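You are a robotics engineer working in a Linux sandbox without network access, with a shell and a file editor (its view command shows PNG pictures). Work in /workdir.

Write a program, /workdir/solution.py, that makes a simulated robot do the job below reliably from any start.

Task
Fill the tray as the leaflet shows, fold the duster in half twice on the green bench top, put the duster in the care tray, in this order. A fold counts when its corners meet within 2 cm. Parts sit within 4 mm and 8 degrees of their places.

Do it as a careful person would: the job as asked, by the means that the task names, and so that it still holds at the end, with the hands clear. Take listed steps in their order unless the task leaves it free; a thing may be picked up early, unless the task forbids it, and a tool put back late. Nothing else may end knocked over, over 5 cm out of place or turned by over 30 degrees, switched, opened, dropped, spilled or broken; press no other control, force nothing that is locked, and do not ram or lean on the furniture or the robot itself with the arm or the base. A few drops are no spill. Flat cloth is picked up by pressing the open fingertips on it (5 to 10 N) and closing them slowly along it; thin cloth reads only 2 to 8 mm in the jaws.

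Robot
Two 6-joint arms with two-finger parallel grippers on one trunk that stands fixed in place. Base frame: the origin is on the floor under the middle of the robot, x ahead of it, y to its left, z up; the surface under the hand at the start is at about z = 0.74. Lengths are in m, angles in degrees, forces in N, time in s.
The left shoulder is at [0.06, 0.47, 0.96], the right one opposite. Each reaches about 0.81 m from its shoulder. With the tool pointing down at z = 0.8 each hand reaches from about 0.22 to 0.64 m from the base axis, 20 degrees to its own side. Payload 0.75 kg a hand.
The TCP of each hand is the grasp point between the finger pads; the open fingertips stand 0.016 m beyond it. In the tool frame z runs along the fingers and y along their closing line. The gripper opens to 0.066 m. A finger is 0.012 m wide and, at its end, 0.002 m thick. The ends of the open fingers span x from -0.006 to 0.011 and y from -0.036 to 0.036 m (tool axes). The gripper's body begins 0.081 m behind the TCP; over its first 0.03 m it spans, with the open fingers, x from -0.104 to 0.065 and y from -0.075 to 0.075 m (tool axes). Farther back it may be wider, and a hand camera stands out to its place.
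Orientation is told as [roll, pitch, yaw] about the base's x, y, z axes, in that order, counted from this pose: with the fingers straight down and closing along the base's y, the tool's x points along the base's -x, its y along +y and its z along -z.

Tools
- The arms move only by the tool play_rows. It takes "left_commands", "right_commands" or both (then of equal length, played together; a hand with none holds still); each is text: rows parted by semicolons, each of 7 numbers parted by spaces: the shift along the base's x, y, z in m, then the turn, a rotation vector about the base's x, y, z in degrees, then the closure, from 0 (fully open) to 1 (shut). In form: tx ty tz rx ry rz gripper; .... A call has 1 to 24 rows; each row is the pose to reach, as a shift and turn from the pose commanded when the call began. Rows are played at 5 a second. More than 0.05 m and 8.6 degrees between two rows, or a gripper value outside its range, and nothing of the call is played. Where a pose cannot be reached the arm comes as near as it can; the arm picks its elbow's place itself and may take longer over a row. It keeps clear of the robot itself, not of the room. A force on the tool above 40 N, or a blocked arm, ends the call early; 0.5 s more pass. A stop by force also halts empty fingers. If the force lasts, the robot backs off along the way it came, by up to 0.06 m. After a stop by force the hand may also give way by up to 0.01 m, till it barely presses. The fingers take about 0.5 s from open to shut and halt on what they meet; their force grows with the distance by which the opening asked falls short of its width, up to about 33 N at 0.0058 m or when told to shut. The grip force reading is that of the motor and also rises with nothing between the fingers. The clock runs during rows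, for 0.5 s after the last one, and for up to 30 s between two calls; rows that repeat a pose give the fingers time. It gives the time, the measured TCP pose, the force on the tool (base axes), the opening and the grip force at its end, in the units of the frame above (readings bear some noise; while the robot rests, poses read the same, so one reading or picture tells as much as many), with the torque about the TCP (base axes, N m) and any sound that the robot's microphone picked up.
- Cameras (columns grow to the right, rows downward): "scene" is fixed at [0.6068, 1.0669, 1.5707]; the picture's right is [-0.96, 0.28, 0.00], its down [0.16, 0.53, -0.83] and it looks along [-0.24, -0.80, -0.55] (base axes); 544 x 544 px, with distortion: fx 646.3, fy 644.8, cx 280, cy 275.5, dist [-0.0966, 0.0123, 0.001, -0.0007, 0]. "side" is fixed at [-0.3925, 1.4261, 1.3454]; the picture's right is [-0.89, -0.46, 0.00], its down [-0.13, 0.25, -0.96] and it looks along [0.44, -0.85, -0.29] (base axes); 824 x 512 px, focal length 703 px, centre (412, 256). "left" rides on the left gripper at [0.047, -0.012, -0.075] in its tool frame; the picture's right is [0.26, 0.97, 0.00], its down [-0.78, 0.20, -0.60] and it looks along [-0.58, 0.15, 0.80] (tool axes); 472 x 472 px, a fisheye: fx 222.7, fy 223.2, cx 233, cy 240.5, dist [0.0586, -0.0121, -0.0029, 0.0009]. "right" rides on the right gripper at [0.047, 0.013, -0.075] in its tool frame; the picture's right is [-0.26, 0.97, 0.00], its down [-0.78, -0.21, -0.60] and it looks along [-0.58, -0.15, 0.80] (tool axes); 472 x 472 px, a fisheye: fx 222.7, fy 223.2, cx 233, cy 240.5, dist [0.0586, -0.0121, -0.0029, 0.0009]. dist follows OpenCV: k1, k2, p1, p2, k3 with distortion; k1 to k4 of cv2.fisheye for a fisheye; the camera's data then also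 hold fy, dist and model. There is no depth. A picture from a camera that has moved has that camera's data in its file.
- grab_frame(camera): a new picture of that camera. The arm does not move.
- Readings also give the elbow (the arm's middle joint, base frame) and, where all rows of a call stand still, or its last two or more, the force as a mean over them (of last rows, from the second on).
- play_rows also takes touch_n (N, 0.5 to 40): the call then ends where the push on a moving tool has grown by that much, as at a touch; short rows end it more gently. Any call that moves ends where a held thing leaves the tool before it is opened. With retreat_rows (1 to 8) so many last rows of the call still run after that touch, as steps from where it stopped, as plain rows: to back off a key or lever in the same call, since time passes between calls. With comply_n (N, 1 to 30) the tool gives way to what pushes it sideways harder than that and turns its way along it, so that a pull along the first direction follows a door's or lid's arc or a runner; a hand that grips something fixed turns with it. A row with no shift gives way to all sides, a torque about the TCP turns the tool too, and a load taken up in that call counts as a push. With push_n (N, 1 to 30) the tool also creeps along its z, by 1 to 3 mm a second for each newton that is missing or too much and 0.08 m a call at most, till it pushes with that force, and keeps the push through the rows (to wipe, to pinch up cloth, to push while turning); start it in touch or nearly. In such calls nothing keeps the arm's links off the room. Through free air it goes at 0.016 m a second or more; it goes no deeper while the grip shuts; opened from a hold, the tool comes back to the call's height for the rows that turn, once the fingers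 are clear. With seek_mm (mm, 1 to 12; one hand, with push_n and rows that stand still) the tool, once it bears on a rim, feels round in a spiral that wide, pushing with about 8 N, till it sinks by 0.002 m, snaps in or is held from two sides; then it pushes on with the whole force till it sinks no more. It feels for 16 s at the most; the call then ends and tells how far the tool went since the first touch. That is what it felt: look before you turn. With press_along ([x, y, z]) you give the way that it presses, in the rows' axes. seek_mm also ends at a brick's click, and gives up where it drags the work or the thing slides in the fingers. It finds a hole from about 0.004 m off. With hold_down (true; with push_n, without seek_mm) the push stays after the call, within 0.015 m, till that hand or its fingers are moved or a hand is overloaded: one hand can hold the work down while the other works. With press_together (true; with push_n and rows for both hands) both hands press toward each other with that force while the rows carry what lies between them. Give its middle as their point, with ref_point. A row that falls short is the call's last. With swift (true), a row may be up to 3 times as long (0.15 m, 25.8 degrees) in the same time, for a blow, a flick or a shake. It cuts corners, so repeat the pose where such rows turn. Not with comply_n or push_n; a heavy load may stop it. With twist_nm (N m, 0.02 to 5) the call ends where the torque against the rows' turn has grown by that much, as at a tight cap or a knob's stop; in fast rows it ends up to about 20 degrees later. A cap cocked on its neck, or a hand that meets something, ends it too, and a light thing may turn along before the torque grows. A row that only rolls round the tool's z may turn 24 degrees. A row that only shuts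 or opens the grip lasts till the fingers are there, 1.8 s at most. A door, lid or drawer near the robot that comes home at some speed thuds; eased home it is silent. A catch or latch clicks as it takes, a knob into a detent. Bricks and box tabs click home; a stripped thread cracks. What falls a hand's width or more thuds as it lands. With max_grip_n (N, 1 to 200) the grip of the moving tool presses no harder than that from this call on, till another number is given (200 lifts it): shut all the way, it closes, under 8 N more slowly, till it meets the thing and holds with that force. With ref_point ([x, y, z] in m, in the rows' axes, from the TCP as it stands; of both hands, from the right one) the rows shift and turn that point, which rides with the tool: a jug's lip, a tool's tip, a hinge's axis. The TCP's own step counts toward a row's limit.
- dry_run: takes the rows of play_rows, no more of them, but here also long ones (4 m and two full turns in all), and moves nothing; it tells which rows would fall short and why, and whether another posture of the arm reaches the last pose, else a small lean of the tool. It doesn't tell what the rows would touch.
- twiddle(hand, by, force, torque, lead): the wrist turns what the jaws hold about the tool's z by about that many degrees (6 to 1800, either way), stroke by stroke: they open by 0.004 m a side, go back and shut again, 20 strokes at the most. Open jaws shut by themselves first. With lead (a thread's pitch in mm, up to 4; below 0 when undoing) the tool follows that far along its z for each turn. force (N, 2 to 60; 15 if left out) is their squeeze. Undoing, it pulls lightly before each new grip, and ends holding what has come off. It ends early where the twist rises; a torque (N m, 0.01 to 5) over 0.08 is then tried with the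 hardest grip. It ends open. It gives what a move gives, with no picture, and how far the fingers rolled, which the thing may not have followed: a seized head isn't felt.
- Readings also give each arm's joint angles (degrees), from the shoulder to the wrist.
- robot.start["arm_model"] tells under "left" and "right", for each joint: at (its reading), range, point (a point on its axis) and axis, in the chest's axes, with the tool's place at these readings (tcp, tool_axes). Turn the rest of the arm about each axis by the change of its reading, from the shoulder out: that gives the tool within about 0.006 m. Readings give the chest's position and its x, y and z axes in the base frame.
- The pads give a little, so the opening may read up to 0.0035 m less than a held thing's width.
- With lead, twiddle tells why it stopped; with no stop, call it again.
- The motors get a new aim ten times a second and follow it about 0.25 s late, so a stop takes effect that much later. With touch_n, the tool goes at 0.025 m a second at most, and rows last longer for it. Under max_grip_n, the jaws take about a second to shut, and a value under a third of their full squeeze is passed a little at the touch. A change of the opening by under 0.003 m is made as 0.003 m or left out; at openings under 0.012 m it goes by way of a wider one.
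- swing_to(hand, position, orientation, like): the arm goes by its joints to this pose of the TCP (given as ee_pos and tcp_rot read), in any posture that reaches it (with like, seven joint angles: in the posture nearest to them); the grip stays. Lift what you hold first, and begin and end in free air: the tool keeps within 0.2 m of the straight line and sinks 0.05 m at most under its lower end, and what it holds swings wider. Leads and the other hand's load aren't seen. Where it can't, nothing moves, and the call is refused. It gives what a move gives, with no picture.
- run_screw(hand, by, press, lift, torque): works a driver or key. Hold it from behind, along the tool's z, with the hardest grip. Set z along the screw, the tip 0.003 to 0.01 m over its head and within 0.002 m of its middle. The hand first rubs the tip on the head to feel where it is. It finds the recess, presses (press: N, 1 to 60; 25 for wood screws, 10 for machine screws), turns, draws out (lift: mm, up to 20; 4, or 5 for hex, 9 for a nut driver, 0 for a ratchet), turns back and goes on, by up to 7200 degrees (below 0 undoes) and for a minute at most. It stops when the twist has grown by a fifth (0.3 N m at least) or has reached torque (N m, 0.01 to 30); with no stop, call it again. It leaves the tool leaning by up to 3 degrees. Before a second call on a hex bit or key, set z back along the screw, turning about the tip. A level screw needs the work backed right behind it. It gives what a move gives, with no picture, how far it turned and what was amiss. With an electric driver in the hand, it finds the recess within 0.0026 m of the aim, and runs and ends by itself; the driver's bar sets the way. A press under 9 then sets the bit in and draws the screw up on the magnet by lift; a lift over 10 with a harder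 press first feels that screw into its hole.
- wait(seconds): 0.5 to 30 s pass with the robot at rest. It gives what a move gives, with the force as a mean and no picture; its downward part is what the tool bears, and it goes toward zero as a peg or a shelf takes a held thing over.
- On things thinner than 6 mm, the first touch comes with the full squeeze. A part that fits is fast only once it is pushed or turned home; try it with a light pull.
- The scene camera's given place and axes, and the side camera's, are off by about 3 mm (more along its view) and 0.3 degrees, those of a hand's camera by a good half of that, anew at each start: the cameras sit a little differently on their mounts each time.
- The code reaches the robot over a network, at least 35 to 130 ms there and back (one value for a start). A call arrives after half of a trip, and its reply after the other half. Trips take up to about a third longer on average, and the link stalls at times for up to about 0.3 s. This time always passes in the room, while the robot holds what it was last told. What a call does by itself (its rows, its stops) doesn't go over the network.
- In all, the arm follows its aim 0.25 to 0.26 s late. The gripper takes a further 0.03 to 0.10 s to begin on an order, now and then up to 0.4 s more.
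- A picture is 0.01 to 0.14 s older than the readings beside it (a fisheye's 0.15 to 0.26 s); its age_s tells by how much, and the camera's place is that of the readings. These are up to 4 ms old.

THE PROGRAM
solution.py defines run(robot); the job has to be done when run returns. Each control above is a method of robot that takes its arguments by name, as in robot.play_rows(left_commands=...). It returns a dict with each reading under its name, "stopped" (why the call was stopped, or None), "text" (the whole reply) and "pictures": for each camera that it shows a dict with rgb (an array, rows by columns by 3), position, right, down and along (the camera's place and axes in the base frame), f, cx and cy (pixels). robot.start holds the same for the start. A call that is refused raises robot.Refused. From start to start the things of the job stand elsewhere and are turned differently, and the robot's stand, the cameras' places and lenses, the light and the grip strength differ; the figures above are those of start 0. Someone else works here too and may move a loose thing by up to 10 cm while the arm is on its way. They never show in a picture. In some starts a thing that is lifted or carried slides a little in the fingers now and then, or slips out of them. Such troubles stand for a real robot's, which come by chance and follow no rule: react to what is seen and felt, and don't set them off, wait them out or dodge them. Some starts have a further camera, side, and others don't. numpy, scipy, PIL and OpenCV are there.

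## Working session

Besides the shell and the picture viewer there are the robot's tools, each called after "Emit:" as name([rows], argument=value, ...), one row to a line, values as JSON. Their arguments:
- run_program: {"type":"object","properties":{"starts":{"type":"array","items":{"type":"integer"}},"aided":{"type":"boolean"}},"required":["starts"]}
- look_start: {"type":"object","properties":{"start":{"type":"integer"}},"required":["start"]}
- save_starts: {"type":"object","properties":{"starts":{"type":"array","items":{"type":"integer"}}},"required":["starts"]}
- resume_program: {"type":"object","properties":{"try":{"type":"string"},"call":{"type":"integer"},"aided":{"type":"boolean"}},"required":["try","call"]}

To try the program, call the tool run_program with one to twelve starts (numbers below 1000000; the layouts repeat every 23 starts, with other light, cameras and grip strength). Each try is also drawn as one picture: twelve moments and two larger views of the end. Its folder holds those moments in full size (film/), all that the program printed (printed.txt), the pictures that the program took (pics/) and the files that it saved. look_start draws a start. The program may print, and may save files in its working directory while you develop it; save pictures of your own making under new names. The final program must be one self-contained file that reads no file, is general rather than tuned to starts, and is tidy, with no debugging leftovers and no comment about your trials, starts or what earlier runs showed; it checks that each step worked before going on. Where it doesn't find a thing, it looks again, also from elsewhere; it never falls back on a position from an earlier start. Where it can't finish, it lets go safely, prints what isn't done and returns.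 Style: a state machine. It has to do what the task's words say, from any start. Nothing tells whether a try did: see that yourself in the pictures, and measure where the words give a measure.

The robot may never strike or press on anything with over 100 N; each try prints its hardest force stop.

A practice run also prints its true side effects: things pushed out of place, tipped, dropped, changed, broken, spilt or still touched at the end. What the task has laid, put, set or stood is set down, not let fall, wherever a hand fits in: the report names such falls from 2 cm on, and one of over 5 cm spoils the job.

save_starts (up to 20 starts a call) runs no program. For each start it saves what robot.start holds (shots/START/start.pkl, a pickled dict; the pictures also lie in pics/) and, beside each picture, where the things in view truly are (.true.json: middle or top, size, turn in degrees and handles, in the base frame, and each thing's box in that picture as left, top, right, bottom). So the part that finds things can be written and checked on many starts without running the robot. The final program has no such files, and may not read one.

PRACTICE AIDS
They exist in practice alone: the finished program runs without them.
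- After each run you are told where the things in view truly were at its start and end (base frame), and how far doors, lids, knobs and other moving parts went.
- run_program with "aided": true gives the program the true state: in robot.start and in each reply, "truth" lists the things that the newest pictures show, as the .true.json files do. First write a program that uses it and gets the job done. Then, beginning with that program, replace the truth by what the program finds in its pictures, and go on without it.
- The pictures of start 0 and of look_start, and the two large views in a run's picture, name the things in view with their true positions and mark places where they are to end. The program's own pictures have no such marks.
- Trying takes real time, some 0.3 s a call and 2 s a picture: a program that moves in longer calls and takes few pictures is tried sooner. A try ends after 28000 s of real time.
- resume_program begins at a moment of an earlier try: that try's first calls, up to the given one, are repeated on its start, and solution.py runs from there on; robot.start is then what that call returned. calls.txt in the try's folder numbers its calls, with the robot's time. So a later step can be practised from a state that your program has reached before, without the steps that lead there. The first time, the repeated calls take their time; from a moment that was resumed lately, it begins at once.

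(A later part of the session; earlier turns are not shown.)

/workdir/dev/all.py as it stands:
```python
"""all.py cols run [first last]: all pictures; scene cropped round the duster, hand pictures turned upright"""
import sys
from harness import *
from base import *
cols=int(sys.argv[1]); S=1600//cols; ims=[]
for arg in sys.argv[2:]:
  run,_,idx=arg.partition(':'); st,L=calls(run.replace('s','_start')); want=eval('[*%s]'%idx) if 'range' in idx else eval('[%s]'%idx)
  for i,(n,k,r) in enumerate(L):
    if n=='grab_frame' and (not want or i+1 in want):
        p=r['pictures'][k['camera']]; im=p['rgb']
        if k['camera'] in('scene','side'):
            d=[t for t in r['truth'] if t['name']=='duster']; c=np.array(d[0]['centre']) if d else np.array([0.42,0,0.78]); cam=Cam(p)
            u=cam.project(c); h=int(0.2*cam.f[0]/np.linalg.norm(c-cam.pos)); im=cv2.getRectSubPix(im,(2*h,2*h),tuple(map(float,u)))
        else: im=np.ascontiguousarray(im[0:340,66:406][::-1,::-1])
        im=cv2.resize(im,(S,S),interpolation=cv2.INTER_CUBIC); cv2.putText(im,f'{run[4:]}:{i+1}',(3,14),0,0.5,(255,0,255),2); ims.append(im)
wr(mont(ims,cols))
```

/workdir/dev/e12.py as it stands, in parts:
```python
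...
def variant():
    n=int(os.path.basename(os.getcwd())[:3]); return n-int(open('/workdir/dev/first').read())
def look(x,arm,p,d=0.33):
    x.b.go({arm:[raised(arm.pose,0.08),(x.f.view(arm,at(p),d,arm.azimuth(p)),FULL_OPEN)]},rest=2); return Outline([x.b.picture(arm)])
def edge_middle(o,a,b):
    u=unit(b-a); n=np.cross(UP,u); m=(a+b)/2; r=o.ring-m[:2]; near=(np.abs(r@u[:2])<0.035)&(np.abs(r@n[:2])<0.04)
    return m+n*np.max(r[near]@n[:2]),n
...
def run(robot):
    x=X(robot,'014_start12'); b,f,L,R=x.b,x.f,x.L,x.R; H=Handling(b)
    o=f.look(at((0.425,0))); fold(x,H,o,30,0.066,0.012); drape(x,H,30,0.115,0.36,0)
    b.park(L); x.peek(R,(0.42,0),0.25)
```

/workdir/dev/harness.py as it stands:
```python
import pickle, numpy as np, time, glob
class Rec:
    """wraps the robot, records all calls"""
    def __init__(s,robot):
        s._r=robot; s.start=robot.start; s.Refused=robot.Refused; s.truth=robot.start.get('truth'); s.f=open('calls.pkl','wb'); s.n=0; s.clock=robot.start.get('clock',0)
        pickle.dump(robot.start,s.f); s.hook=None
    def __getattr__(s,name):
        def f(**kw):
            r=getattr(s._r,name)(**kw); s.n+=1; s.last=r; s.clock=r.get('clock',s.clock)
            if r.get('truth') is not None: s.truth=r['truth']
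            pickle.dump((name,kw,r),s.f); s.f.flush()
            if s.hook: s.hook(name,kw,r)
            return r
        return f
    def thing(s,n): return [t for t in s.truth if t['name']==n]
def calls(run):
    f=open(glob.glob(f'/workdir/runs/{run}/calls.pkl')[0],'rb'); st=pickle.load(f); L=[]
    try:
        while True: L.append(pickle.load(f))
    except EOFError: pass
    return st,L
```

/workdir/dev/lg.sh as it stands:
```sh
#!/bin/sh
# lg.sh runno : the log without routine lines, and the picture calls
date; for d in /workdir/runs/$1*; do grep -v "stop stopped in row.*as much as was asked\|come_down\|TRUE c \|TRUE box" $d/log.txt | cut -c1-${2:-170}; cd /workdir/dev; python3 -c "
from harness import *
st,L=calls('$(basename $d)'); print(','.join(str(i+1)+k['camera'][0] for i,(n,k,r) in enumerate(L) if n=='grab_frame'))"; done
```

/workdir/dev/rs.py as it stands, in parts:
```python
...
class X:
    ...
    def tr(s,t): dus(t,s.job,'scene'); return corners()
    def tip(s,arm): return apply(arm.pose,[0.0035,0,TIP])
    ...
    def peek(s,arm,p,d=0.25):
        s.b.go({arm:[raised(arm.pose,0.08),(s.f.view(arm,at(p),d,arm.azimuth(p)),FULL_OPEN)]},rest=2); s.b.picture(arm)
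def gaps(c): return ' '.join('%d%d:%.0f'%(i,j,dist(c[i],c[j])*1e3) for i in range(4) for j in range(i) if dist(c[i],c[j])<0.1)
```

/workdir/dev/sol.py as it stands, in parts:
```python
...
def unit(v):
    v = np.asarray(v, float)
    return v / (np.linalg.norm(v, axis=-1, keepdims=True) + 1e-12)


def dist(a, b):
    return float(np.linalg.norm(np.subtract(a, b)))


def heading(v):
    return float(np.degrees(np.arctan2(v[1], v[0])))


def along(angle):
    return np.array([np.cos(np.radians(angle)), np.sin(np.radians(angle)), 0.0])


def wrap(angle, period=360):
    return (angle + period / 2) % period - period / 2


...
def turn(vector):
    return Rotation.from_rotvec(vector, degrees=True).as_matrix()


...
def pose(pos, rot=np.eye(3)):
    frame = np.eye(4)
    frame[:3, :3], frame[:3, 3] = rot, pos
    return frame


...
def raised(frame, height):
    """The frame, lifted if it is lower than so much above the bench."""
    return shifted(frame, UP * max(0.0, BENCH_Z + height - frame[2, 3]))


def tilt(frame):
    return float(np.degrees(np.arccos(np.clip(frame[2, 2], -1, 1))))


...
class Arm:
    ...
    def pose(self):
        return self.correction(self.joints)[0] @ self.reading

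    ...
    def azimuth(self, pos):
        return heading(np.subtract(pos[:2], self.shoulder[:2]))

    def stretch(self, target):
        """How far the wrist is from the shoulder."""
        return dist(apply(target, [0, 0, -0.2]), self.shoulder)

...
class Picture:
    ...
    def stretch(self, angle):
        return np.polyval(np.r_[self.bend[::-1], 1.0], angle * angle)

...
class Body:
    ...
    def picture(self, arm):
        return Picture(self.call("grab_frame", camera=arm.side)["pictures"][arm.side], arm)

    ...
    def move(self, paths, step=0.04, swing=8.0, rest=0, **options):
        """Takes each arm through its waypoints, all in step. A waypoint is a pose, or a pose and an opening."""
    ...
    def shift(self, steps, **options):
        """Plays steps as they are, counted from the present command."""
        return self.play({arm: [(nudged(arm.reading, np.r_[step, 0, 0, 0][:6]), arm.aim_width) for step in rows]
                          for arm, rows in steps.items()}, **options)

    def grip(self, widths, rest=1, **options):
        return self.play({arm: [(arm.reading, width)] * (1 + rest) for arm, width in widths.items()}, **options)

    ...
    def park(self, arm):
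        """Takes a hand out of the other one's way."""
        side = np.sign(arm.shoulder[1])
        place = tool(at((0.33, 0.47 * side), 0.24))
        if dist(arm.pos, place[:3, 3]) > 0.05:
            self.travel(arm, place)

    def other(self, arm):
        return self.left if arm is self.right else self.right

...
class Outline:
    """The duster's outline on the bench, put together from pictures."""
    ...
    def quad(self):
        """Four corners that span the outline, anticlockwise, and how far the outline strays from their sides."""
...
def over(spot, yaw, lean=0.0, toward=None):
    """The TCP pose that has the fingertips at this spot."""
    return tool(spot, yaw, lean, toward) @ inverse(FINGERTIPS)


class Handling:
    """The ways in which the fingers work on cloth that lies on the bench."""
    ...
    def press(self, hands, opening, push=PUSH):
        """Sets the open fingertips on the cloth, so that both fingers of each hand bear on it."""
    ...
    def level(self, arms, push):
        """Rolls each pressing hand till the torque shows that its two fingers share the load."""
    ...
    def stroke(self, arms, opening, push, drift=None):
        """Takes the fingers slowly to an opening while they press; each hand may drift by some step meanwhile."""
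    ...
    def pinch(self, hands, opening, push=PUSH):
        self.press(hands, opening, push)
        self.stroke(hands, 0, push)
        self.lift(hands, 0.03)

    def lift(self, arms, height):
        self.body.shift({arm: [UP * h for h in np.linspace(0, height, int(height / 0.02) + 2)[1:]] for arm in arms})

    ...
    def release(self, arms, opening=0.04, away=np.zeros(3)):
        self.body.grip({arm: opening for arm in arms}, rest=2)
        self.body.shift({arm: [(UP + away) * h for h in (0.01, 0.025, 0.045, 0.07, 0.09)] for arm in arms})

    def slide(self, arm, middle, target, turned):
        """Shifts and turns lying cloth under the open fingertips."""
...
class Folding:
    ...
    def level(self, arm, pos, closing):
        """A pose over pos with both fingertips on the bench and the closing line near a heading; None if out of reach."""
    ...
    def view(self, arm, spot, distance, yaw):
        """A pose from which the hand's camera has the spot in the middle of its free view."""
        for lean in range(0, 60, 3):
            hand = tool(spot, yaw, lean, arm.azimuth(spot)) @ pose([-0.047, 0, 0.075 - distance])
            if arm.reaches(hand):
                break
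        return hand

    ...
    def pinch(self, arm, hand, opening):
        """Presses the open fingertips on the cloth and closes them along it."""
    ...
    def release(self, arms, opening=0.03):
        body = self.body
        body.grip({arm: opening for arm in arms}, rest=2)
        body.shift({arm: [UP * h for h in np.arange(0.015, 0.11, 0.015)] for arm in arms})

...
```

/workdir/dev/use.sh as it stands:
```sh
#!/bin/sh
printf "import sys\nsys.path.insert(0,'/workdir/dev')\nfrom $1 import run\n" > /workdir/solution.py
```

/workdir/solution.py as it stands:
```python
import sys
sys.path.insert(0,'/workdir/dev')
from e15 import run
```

View /workdir/dev/a.png

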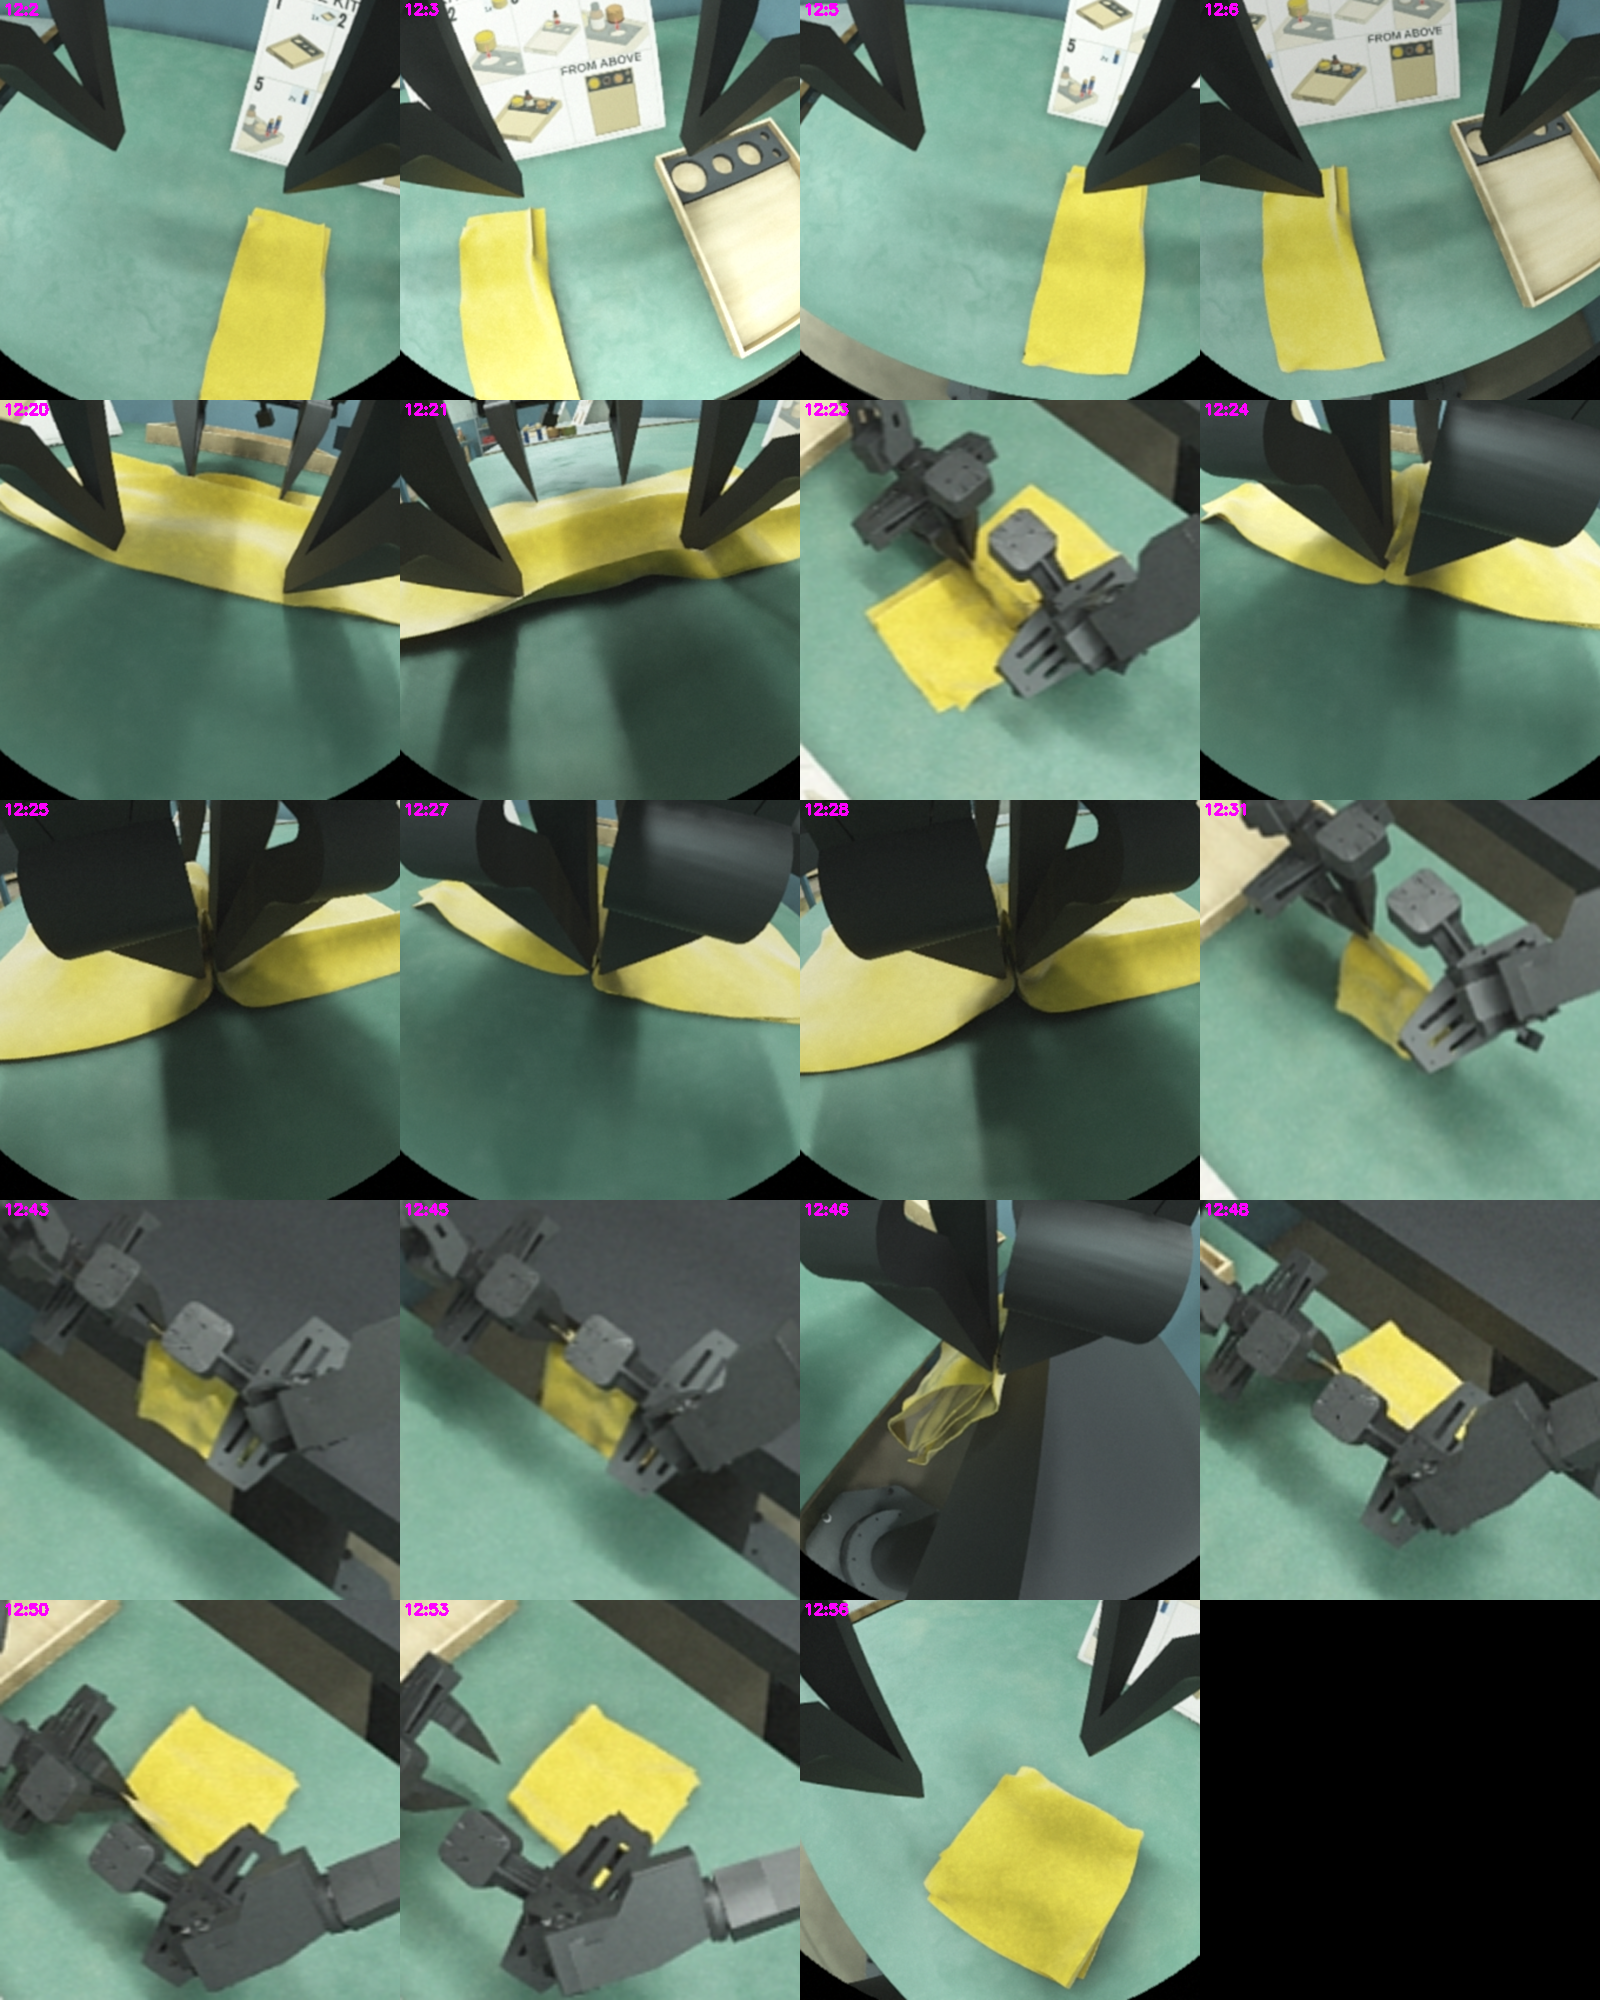

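```bash
cd /workdir; cat > dev/e16.py <<'E'
from rs import *
from e12 import edge_middle, variant
def side_look(x,arm,p):
    h=x.f.view(arm,at(p),0.13,arm.azimuth(p)); x.b.go({arm:[raised(arm.pose,0.07),(h,FULL_OPEN)]},rest=2); x.b.picture(arm)
def wipe(x,H,pitch,full,E,y,hang=0.128):
    b,L,R=x.b,x.L,x.R; span=dist(x.tip(L),x.tip(R)); log('span',span*1e3,L.width,R.width)
    def both(C): return {a:[pose(at((E+X_,y+s*span/2),z),turn([0,l,0]))@over([0,0,0],-90*s,pitch) for X_,z,l in C] for a,s in ((L,1),(R,-1))}
    H.lift(b.arms,0.125); span=H.stretch(full)
    log(b.move(both([(0.1,hang+0.03,10),(-0.03,hang+0.03,20)]),step=0.025,rest=3)); span=H.stretch(full); x.tr('out'); log(L.force,R.force,span*1e3,x.tip(L)*1e3,x.tip(R)*1e3)
    log(b.move(both([(-0.03,hang-0.05,20),(0.03,hang-0.055,20),(0.09,0.05,20),(0.15,0.02,20),(0.2,0.006,20),(0.21,0.0,20)]),step=0.018,rest=2)); c=x.tr('laid'); log(gaps(c),x.tip(L)*1e3,x.tip(R)*1e3)
    H.release(b.arms,0.045,np.array([0.4,0,0])); c=x.tr('fold'); log('GAPS',gaps(c))
def fold(x,H,o,pitch,w,inset):
    b,L,R=x.b,x.L,x.R; q,st=o.quad(); log('quad',q[:,:2].ravel()*1e3,st*1e3)
    k=np.argmin(np.abs(wrap(np.array([heading(q[(i+1)%4]-q[i]) for i in range(4)]))))
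    hands={}
    for arm,i in ((R,k),(L,k+2)):
        m,n=edge_middle(o,q[i%4],q[(i+1)%4]); hands[arm]=over(m+n*inset,heading(n),pitch); log(arm.side,m*1e3,n)
    H.press(hands,w); H.stroke(hands,0,H.PUSH)
    c=x.tr('pinched'); log('closed',x.tip(L)*1e3,x.tip(R)*1e3,[np.linalg.norm((c-x.tip(a))[:,:2],axis=1)*1e3 for a in b.arms]); H.lift(hands,0.03)
def run(robot):
    x=X(robot,'014_start12'); b,f,L,R=x.b,x.f,x.L,x.R; H=Handling(b)
    c=x.tr('start'); m=c.mean(0); far=np.argsort(-c[:,0])[:2]; far=far[np.argsort(-c[far,1])]
    for arm,i in zip(b.arms,far):
        b.park(b.other(arm)); p=at(c[i])+[0,0.008,0]; side_look(x,arm,p); inw=heading(m-c[i])
        for k in range(2):
            c=x.tr('c'); p=at(c[i])+[0,0.008,0]
            h=f.level(arm,p+along(inw)*(0.022,0.03)[k],inw); log('hand',heading(h[:3,1]),inw,180-tilt(h))
            H.press({arm:h},(0.016,0.03)[k],7); H.stroke([arm],0.066,7); H.lift([arm],0.04); x.tr('ironed'); side_look(x,arm,p)
    o=f.look(m); fold(x,H,o,15,0.066,0.014); wipe(x,H,15,0.256,0.228,0)
    b.park(R); x.peek(L,(0.37,0),0.25)
E
sh dev/use.sh e16
```

```text
(no output)
```

Emit:
resume_program(try="014_start12", call=146, aided=true)

```text
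start 12: the program ran to its end; ended at 441 s after 86 calls; force stops 0; side effects: none; picture: runs/039_start12/film.png
truly, at the start (base frame, m): wax tin middle [0.403, 0.401, 0.755], turned 11.0 degrees; oil bottle middle [0.42, 0.073, 0.782], turned 129.0 degrees; cork sanding block middle [0.39, 0.154, 0.757], turned -96.0 degrees; filler stick middle [0.329, -0.009, 0.766], turned -48.0 degrees; filler stick middle [0.29, 0.257, 0.766], turned -122.0 degrees; duster middle [0.545, 0.223, 0.759], its own corners [[0.529, 0.342, 0.741], [0.517, 0.245, 0.741], [0.643, 0.135, 0.741], [0.479, 0.232, 0.769]], 22% lying open; green bench top top [0.608, -0.05, 0.74], turned -90.0 degrees; care tray top [0.391, -0.375, 0.744], turned -90.0 degrees; care tray middle [0.428, -0.375, 0.755], turned -90.0 degrees; leaflet middle [0.751, -0.102, 0.873], turned -93.0 degrees
truly, at the end (base frame, m): wax tin middle [0.506, 0.736, 0.755], turned 23.0 degrees; oil bottle middle [0.312, 0.737, 0.782], turned -170.0 degrees; cork sanding block middle [0.457, 0.736, 0.757], turned -53.0 degrees; filler stick middle [0.37, 0.737, 0.766], turned 13.0 degrees; filler stick middle [0.413, 0.736, 0.766], turned -80.0 degrees; duster middle [0.381, -0.006, 0.743], its own corners [[0.319, 0.147, 0.746], [0.311, -0.144, 0.75], [0.314, -0.152, 0.75], [0.319, 0.138, 0.744]], 49% lying open; green bench top top [0.608, -0.05, 0.74], turned -90.0 degrees; care tray top [0.391, -0.375, 0.744], turned -90.0 degrees; care tray middle [0.428, -0.375, 0.755], turned -90.0 degrees; leaflet middle [0.751, -0.102, 0.873], turned -93.0 degrees
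```

```bash
cd /workdir; sh dev/lg.sh 039 250; cd dev; python3 all.py 5 039s12
```

```text
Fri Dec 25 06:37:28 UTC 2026
1 311   TRUE start ('(592 126 741) (597 -136 741) (316 -161 741) (307 127 741)', 0.95, 0.754)
5 317 hand 44.584820458855155 -135.41517954114485 14.000000000000028
14 332   TRUE ironed ('(603 155 741) (606 -132 741) (324 -152 741) (317 136 741)', 0.97, 0.751)
17 334 hand 44.58482045885517 -135.41517954114485 12.000000000000057
25 346   TRUE ironed ('(615 164 741) (615 -123 741) (333 -142 741) (326 146 741)', 0.96, 0.751)
31 355 hand 141.6613016397702 141.66130163977016 21.99999999999997
43 373   TRUE ironed ('(615 164 741) (604 -124 741) (334 -143 741) (326 146 741)', 0.95, 0.756)
46 375 hand 141.6613016397702 141.66130163977016 20.0
54 387   TRUE ironed ('(615 165 741) (617 -122 741) (335 -143 741) (326 146 741)', 0.96, 0.749)
62 394 quad [ 332.6688 -144.2296  620.836  -111.7218  613.0613  174.6587  320.908   151.8051] 5.600776599997464
62 394 right [ 476.6736 -127.2775  740.    ] [-0.1121  0.9937  0.    ]
62 394 left [467.1408 161.2356 740.    ] [ 0.078 -0.997  0.   ]
74 419   TRUE pinched ('(591 166 741) (595 -126 741) (370 -143 741) (363 150 741)', 0.79, 0.769)
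74 419 closed [474.9625 142.939  743.0019] [ 480.6119 -108.2633  743.9317] [array([118.3069, 294.5118, 304.5952, 112.1849]), array([295.6449, 115.755 , 115.9381, 283.7825])]
75 420 span 262.04910420134314 0.0022 0.0024
77 426 None
78 426   TRUE out ('(194 149 794) (197 -138 797) (181 -148 798) (194 143 798)', 0.12, 0.939)
78 426 [ 1.1 -2.9 -0.9] [ 0.8  2.4 -1.1] 260.73657800585846 [202.8203 131.3521 913.5464] [ 204.0867 -129.3814  913.7263]
79 431 None
80 431   TRUE laid ('(319 147 746) (313 -146 750) (316 -154 750) (319 138 743)', 0.46, 0.769)
80 431 21:9 30:9 [433.0503 129.8746 742.8913] [ 432.1033 -131.1756  744.8086]
83 435   TRUE fold ('(319 147 746) (311 -144 750) (314 -152 750) (319 138 744)', 0.49, 0.761)
83 435 GAPS 21:9 30:9
1s,4l,5s,14s,16l,17s,25s,27l,30r,31s,43s,45r,46s,54s,56r,58l,59r,61l,62r,74s,78s,80s,83s,86l
```

View /workdir/dev/a.png

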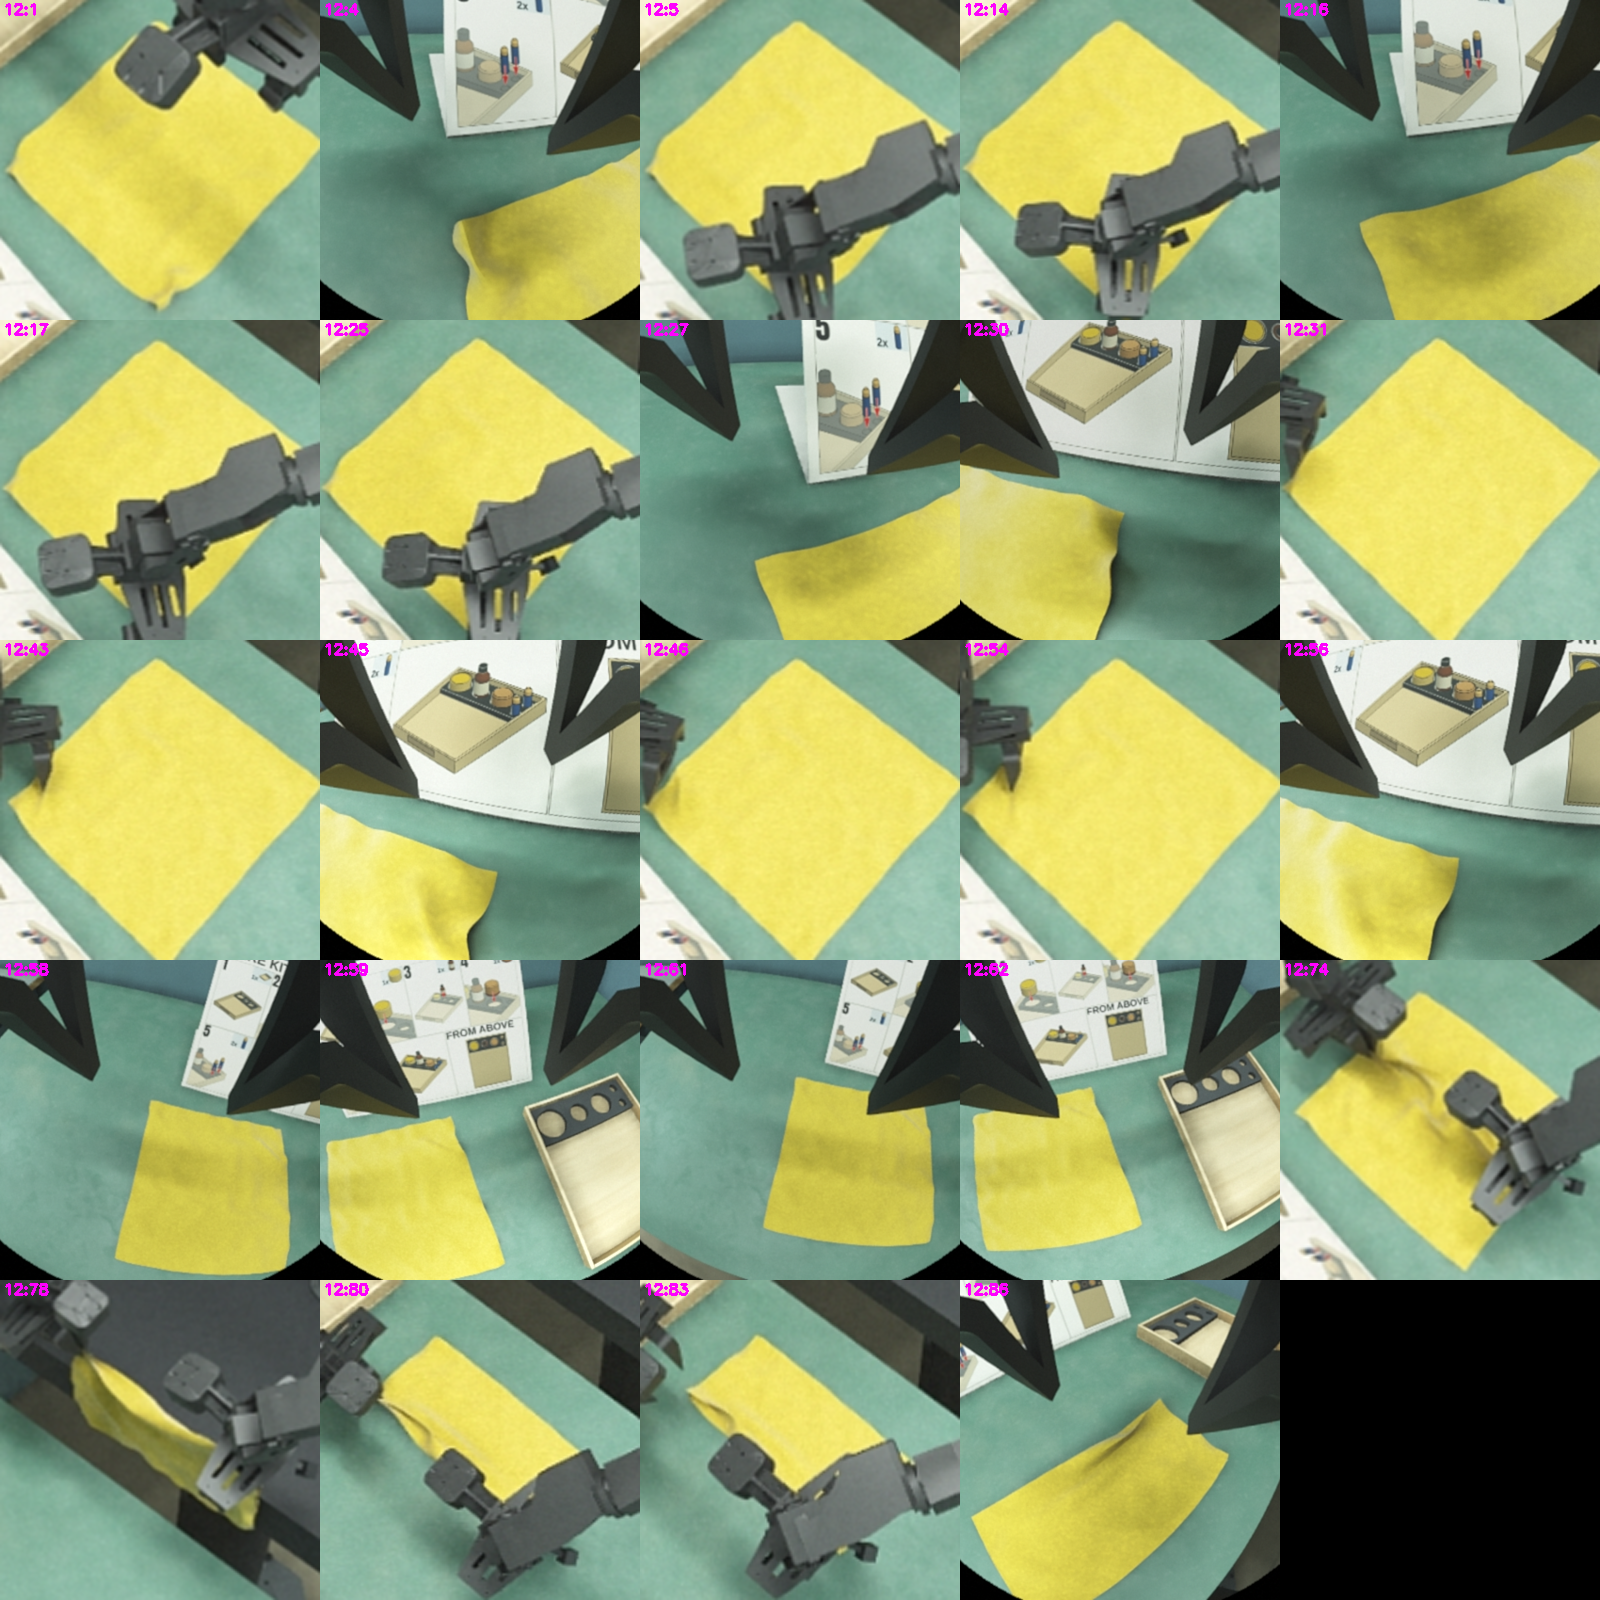

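```bash
cd /workdir; cat > dev/e17.py <<'E'
from e16 import *
def wipe(x,H,pitch,full,E,y,hang=0.128,end=35):
    b,L,R=x.b,x.L,x.R; span=dist(x.tip(L),x.tip(R)); log('span',span*1e3,L.width,R.width)
    def both(C): return {a:[pose(at((E+X_,y+s*span/2),z),turn([0,l,0]))@over([0,0,0],-90*s,pitch) for X_,z,l in C] for a,s in ((L,1),(R,-1))}
    H.lift(b.arms,0.125); span=H.stretch(full)
    log(b.move(both([(0.1,hang+0.03,0),(-0.03,hang+0.03,10)]),step=0.025,rest=3)); span=H.stretch(full); x.tr('out'); log(L.force,R.force,span*1e3,x.tip(L)*1e3,x.tip(R)*1e3)
    log(b.move(both([(-0.03,hang-0.05,15),(0.03,hang-0.055,25),(0.09,0.05,end),(0.15,0.02,end),(0.18,0.008,end),(0.19,0.003,end)]),step=0.018,rest=2)); c=x.tr('laid'); log(gaps(c),x.tip(L)*1e3,x.tip(R)*1e3)
    b.grip({a:0.022 for a in b.arms},rest=2)
    b.shift({a:[np.array(v) for v in ([0.01,0,0.008],[0.022,0,0.016],[0.034,0,0.028],[0.04,0,0.05],[0.04,0,0.08])] for a in b.arms}); c=x.tr('fold'); log('GAPS',gaps(c))
def run(robot):
    x=X(robot,'014_start12'); b,f,L,R=x.b,x.f,x.L,x.R; H=Handling(b)
    o=f.look(at((0.38,0))); q,st=o.quad(); log(q*1e3); b.park(R)
    e=max((q[(i+1)%4]-q[i] for i in range(4)),key=lambda v:dist(v,0))
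    H.slide(L,o.middle,at((0.42,0.0)),-90-wrap(heading(e)-90,180)); c=x.tr('turned'); log('GAPS',gaps(c))
    o=f.look(at((0.42,0))); fold(x,H,o,30,0.066,0.012); wipe(x,H,30,0.115,0.228,0)
    b.park(L); x.peek(R,(0.37,0),0.25)
E
sh dev/use.sh e17
```

```text
(no output)
```

Emit:
resume_program(try="039_start12", call=229, aided=true)

```text
start 12: the program ran to its end; ended at 520 s after 50 calls; force stops 0; side effects: none; picture: runs/040_start12/film.png
truly, at the start (base frame, m): wax tin middle [0.403, 0.401, 0.755], turned 11.0 degrees; oil bottle middle [0.42, 0.073, 0.782], turned 129.0 degrees; cork sanding block middle [0.39, 0.154, 0.757], turned -96.0 degrees; filler stick middle [0.329, -0.009, 0.766], turned -48.0 degrees; filler stick middle [0.29, 0.257, 0.766], turned -122.0 degrees; duster middle [0.545, 0.223, 0.759], its own corners [[0.529, 0.342, 0.741], [0.517, 0.245, 0.741], [0.643, 0.135, 0.741], [0.479, 0.232, 0.769]], 22% lying open; green bench top top [0.608, -0.05, 0.74], turned -90.0 degrees; care tray top [0.391, -0.375, 0.744], turned -90.0 degrees; care tray middle [0.428, -0.375, 0.755], turned -90.0 degrees; leaflet middle [0.751, -0.102, 0.873], turned -93.0 degrees
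truly, at the end (base frame, m): wax tin middle [0.506, 0.736, 0.755], turned 23.0 degrees; oil bottle middle [0.312, 0.737, 0.782], turned -170.0 degrees; cork sanding block middle [0.457, 0.736, 0.757], turned -53.0 degrees; filler stick middle [0.37, 0.737, 0.766], turned 13.0 degrees; filler stick middle [0.413, 0.736, 0.766], turned -80.0 degrees; duster middle [0.364, -0.006, 0.744], its own corners [[0.283, 0.056, 0.741], [0.3, 0.064, 0.754], [0.303, 0.065, 0.754], [0.302, 0.062, 0.742]], 26% lying open; green bench top top [0.608, -0.05, 0.74], turned -90.0 degrees; care tray top [0.391, -0.375, 0.744], turned -90.0 degrees; leaflet middle [0.751, -0.102, 0.873], turned -93.0 degrees; care tray middle [0.428, -0.375, 0.755], turned -90.0 degrees
```

```bash
cd /workdir; sh dev/lg.sh 040 250; cd dev; python3 all.py 5 040s12; tail -3 ../runs/040_start12/calls.txt
```

```text
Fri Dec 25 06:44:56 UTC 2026
3 438 [[ 309.1929 -149.9989  740.    ]
 [ 439.3412 -150.0004  740.    ]
 [ 464.9442  145.0204  740.    ]
 [ 312.4783  150.9205  740.    ]]
19 465   TRUE turned ('(551 80 746) (260 46 750) (253 42 750) (542 79 744)', 0.48, 0.76)
19 465 GAPS 21:8 30:9
25 471 quad [270.3707 -73.6122 564.9479 -57.7178 546.9341  92.5963 244.7568  57.31  ] 6.776082470877786
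25 471 right [417.3633 -60.1793 740.    ] [-0.0539  0.9985  0.    ]
25 471 left [395.8455  74.9526 740.    ] [ 0.116  -0.9933  0.    ]
37 498   TRUE pinched ('(531 76 746) (292 46 746) (291 47 748) (518 76 742)', 0.39, 0.775)
37 498 closed [402.6409  56.0038 745.0922] [420.2357 -43.9977 745.3566] [array([129.9073, 111.0923, 112.0034, 117.0793]), array([163.304 , 156.6652, 158.0584, 154.7815])]
38 499 span 113.587642616665 0.0027 0.0024
41 505 None
42 505   TRUE out ('(210 48 772) (186 56 789) (177 59 792) (201 52 787)', 0.06, 0.936)
42 505 [ 1.3 -8.1  0.2] [ 0.8  7.6 -1.5] 117.91574350890131 [199.6929  58.5062 906.4589] [203.165  -59.3294 909.0774]
43 510 None
44 510   TRUE laid ('(283 55 741) (300 62 753) (302 64 754) (302 61 742)', 0.25, 0.772)
44 510 10:22 20:25 21:3 30:20 31:11 32:12 [414.9515  58.0274 745.1812] [411.8886 -57.682  748.1727]
47 514   TRUE fold ('(283 56 741) (300 64 754) (303 65 754) (302 62 742)', 0.26, 0.769)
47 514 GAPS 10:23 20:25 21:3 30:20 31:12 32:12
2l,3r,19s,21l,22r,24l,25r,37s,42s,44s,47s,50r
277 517.8 s play_rows
278 520.4 s play_rows
279 520.5 s grab_frame
```

View /workdir/dev/a.png

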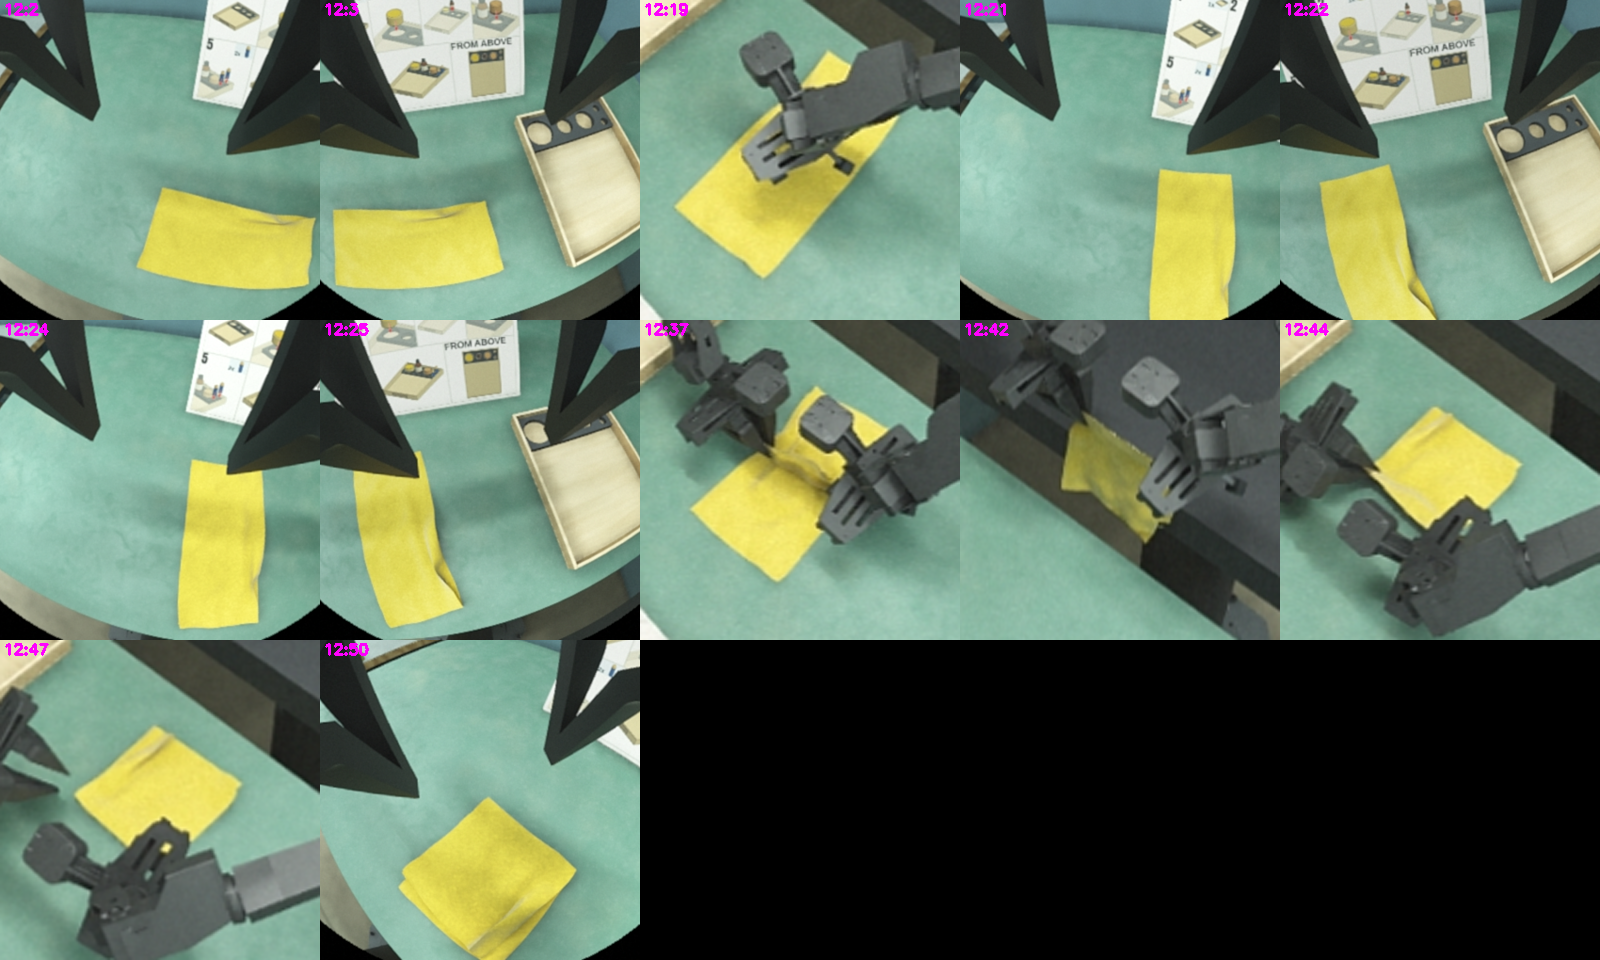

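```bash
cd /workdir; cat > dev/e18.py <<'E'
from e17 import *
def square(x,p):
    x.b.park(x.L); x.b.go({x.R:[raised(x.R.pose,0.1),(x.f.view(x.R,at(p),0.3,20),FULL_OPEN)]},rest=2); o=Outline([x.b.picture(x.R)]); q,st=o.quad(); log('quad',q[:,:2].ravel()*1e3,st*1e3,len(o.unseen)); return o,q
def G(x,t): c=x.tr(t); log('GAPS',t,gaps(c))
def run(robot):
    x=X(robot,'014_start12'); b,f,L,R=x.b,x.f,x.L,x.R; H=Handling(b); v=variant()
    o,q=square(x,(0.37,0))
    pick=lambda d:q[np.argmax(q@along(d))]
    M,C,O,B=pick(-45),pick(45),pick(135),pick(-135)
    if v==0:
        b.park(R); u=unit(C-O); n=unit(M-C)
        for ins in (0.018,0.07):
            H.press({L:over(C-u*0.018+n*ins,heading(n),20)},0.012); G(x,'pressed'); H.stroke([L],0.066,10,{L:-u*0.027}); H.lift([L],0.04); G(x,'ironed')
        H.press({L:over(O+u*0.045+n*0.018,heading(n),20)},0.012); H.stroke([L],0.066,10); H.lift([L],0.04); G(x,'ironed corner')
        square(x,(0.37,0))
    if v==1:
        d=unit(M-O); h=over(M-d*0.028,heading(d)+90,15); H.pinch({R:h},0.05); G(x,'pinched'); log(R.width); b.picture(R)
        P=[(0.41,-0.09,0.06,45),(0.35,-0.17,0.075,35),(0.35,-0.23,0.075,35),(0.385,-0.3,0.06,35)]
        b.go({R:[over(at(p[:2],p[2]),p[3],15) for p in P]},step=0.018,rest=1); G(x,'over')
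        b.go({R:[over(at(p[:2],p[2]),p[3],15) for p in [(0.42,-0.37,0.04,35),(0.445,-0.42,0.02,35),(0.455,-0.435,0.008,35)]]},step=0.018,rest=1); G(x,'in')
        H.release([R],0.03); G(x,'stowed'); square(x,(0.39,-0.37))
    if v==2:
        H.slide(R,o.middle,at((0.39,-0.08)),-90-heading(C-O)); G(x,'turned'); o,q=square(x,(0.39,-0.08)); pick=lambda d:q[np.argmax(q@along(d))]
        m,n=edge_middle(o,pick(-135),pick(-45)); H.pinch({R:over(m+n*0.016,heading(n)-90,15)},0.05); G(x,'pinched'); log(R.width); b.picture(R)
        P=[(0.39,-0.17,0.04),(0.39,-0.21,0.06),(0.39,-0.3,0.06)]
        b.go({R:[over(at(p[:2],p[2]),0,15) for p in P]},step=0.018,rest=1); G(x,'over')
        b.go({R:[over(at(p[:2],p[2]),0,15) for p in [(0.39,-0.37,0.04),(0.39,-0.42,0.02),(0.39,-0.44,0.008)]]},step=0.018,rest=1); G(x,'in')
        H.release([R],0.03); G(x,'stowed'); square(x,(0.39,-0.37))
E
sh dev/use.sh e18; echo 41 > dev/first
```

```text
(no output)
```

Emit:
resume_program(try="040_start12", call=276, aided=true)

```text
start 12: the program ran to its end; ended at 592 s after 48 calls; force stops 0; side effects: none; picture: runs/041_start12/film.png
truly, at the start (base frame, m): wax tin middle [0.403, 0.401, 0.755], turned 11.0 degrees; oil bottle middle [0.42, 0.073, 0.782], turned 129.0 degrees; cork sanding block middle [0.39, 0.154, 0.757], turned -96.0 degrees; filler stick middle [0.329, -0.009, 0.766], turned -48.0 degrees; filler stick middle [0.29, 0.257, 0.766], turned -122.0 degrees; duster middle [0.545, 0.223, 0.759], its own corners [[0.529, 0.342, 0.741], [0.517, 0.245, 0.741], [0.643, 0.135, 0.741], [0.479, 0.232, 0.769]], 22% lying open; green bench top top [0.608, -0.05, 0.74], turned -90.0 degrees; care tray top [0.391, -0.375, 0.744], turned -90.0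 degrees; care tray middle [0.428, -0.375, 0.755], turned -90.0 degrees; leaflet middle [0.751, -0.102, 0.873], turned -93.0 degrees
truly, at the end (base frame, m): wax tin middle [0.506, 0.736, 0.755], turned 23.0 degrees; oil bottle middle [0.312, 0.737, 0.782], turned -170.0 degrees; cork sanding block middle [0.457, 0.736, 0.757], turned -53.0 degrees; filler stick middle [0.37, 0.737, 0.766], turned 13.0 degrees; filler stick middle [0.413, 0.736, 0.766], turned -80.0 degrees; duster middle [0.309, -0.021, 0.743], its own corners [[0.216, 0.017, 0.733], [0.228, 0.029, 0.752], [0.233, 0.034, 0.751], [0.23, 0.028, 0.741]], 28% lying open; green bench top top [0.608, -0.05, 0.74], turned -90.0 degrees; care tray top [0.391, -0.375, 0.744], turned -90.0 degrees; leaflet middle [0.751, -0.102, 0.873], turned -93.0 degrees; care tray middle [0.428, -0.375, 0.755], turned -90.0 degrees
```

Emit:
resume_program(try="040_start12", call=276, aided=true)

```text
start 12: the program ran to its end; ended at 570 s after 27 calls; force stops 0; side effects: none; picture: runs/042_start12/film.png
truly, at the start (base frame, m): wax tin middle [0.403, 0.401, 0.755], turned 11.0 degrees; oil bottle middle [0.42, 0.073, 0.782], turned 129.0 degrees; cork sanding block middle [0.39, 0.154, 0.757], turned -96.0 degrees; filler stick middle [0.329, -0.009, 0.766], turned -48.0 degrees; filler stick middle [0.29, 0.257, 0.766], turned -122.0 degrees; duster middle [0.545, 0.223, 0.759], its own corners [[0.529, 0.342, 0.741], [0.517, 0.245, 0.741], [0.643, 0.135, 0.741], [0.479, 0.232, 0.769]], 22% lying open; green bench top top [0.608, -0.05, 0.74], turned -90.0 degrees; care tray top [0.391, -0.375, 0.744], turned -90.0 degrees; care tray middle [0.428, -0.375, 0.755],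 turned -90.0 degrees; leaflet middle [0.751, -0.102, 0.873], turned -93.0 degrees
truly, at the end (base frame, m): wax tin middle [0.506, 0.736, 0.755], turned 23.0 degrees; oil bottle middle [0.312, 0.737, 0.782], turned -170.0 degrees; cork sanding block middle [0.457, 0.736, 0.757], turned -53.0 degrees; filler stick middle [0.37, 0.737, 0.766], turned 13.0 degrees; filler stick middle [0.413, 0.736, 0.766], turned -80.0 degrees; duster middle [0.398, -0.393, 0.748], its own corners [[0.319, -0.335, 0.745], [0.331, -0.332, 0.759], [0.332, -0.332, 0.76], [0.335, -0.316, 0.746]], 26% lying open; green bench top top [0.608, -0.05, 0.74], turned -90.0 degrees; care tray top [0.391, -0.375, 0.744], turned -90.0 degrees; care tray middle [0.428, -0.375, 0.755], turned -90.0 degrees; leaflet middle [0.751, -0.102, 0.873], turned -93.0 degrees
```

Emit:
resume_program(try="040_start12", call=276, aided=true)

```text
start 12: the program ran to its end; ended at 580 s after 42 calls; force stops 0; side effects: none; picture: runs/043_start12/film.png
truly, at the start (base frame, m): wax tin middle [0.403, 0.401, 0.755], turned 11.0 degrees; oil bottle middle [0.42, 0.073, 0.782], turned 129.0 degrees; cork sanding block middle [0.39, 0.154, 0.757], turned -96.0 degrees; filler stick middle [0.329, -0.009, 0.766], turned -48.0 degrees; filler stick middle [0.29, 0.257, 0.766], turned -122.0 degrees; duster middle [0.545, 0.223, 0.759], its own corners [[0.529, 0.342, 0.741], [0.517, 0.245, 0.741], [0.643, 0.135, 0.741], [0.479, 0.232, 0.769]], 22% lying open; green bench top top [0.608, -0.05, 0.74], turned -90.0 degrees; care tray top [0.391, -0.375, 0.744], turned -90.0 degrees; care tray middle [0.428, -0.375, 0.755], turned -90.0 degrees; leaflet middle [0.751,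 -0.102, 0.873], turned -93.0 degrees
truly, at the end (base frame, m): wax tin middle [0.506, 0.736, 0.755], turned 23.0 degrees; oil bottle middle [0.312, 0.737, 0.782], turned -170.0 degrees; cork sanding block middle [0.457, 0.736, 0.757], turned -53.0 degrees; filler stick middle [0.37, 0.737, 0.766], turned 13.0 degrees; filler stick middle [0.413, 0.736, 0.766], turned -80.0 degrees; duster middle [0.401, -0.402, 0.749], its own corners [[0.475, -0.332, 0.745], [0.481, -0.354, 0.755], [0.486, -0.365, 0.751], [0.476, -0.343, 0.745]], 26% lying open; green bench top top [0.608, -0.05, 0.74], turned -90.0 degrees; care tray top [0.391, -0.375, 0.744], turned -90.0 degrees; care tray middle [0.428, -0.375, 0.755], turned -90.0 degrees; leaflet middle [0.751, -0.102, 0.873], turned -93.0 degrees
```

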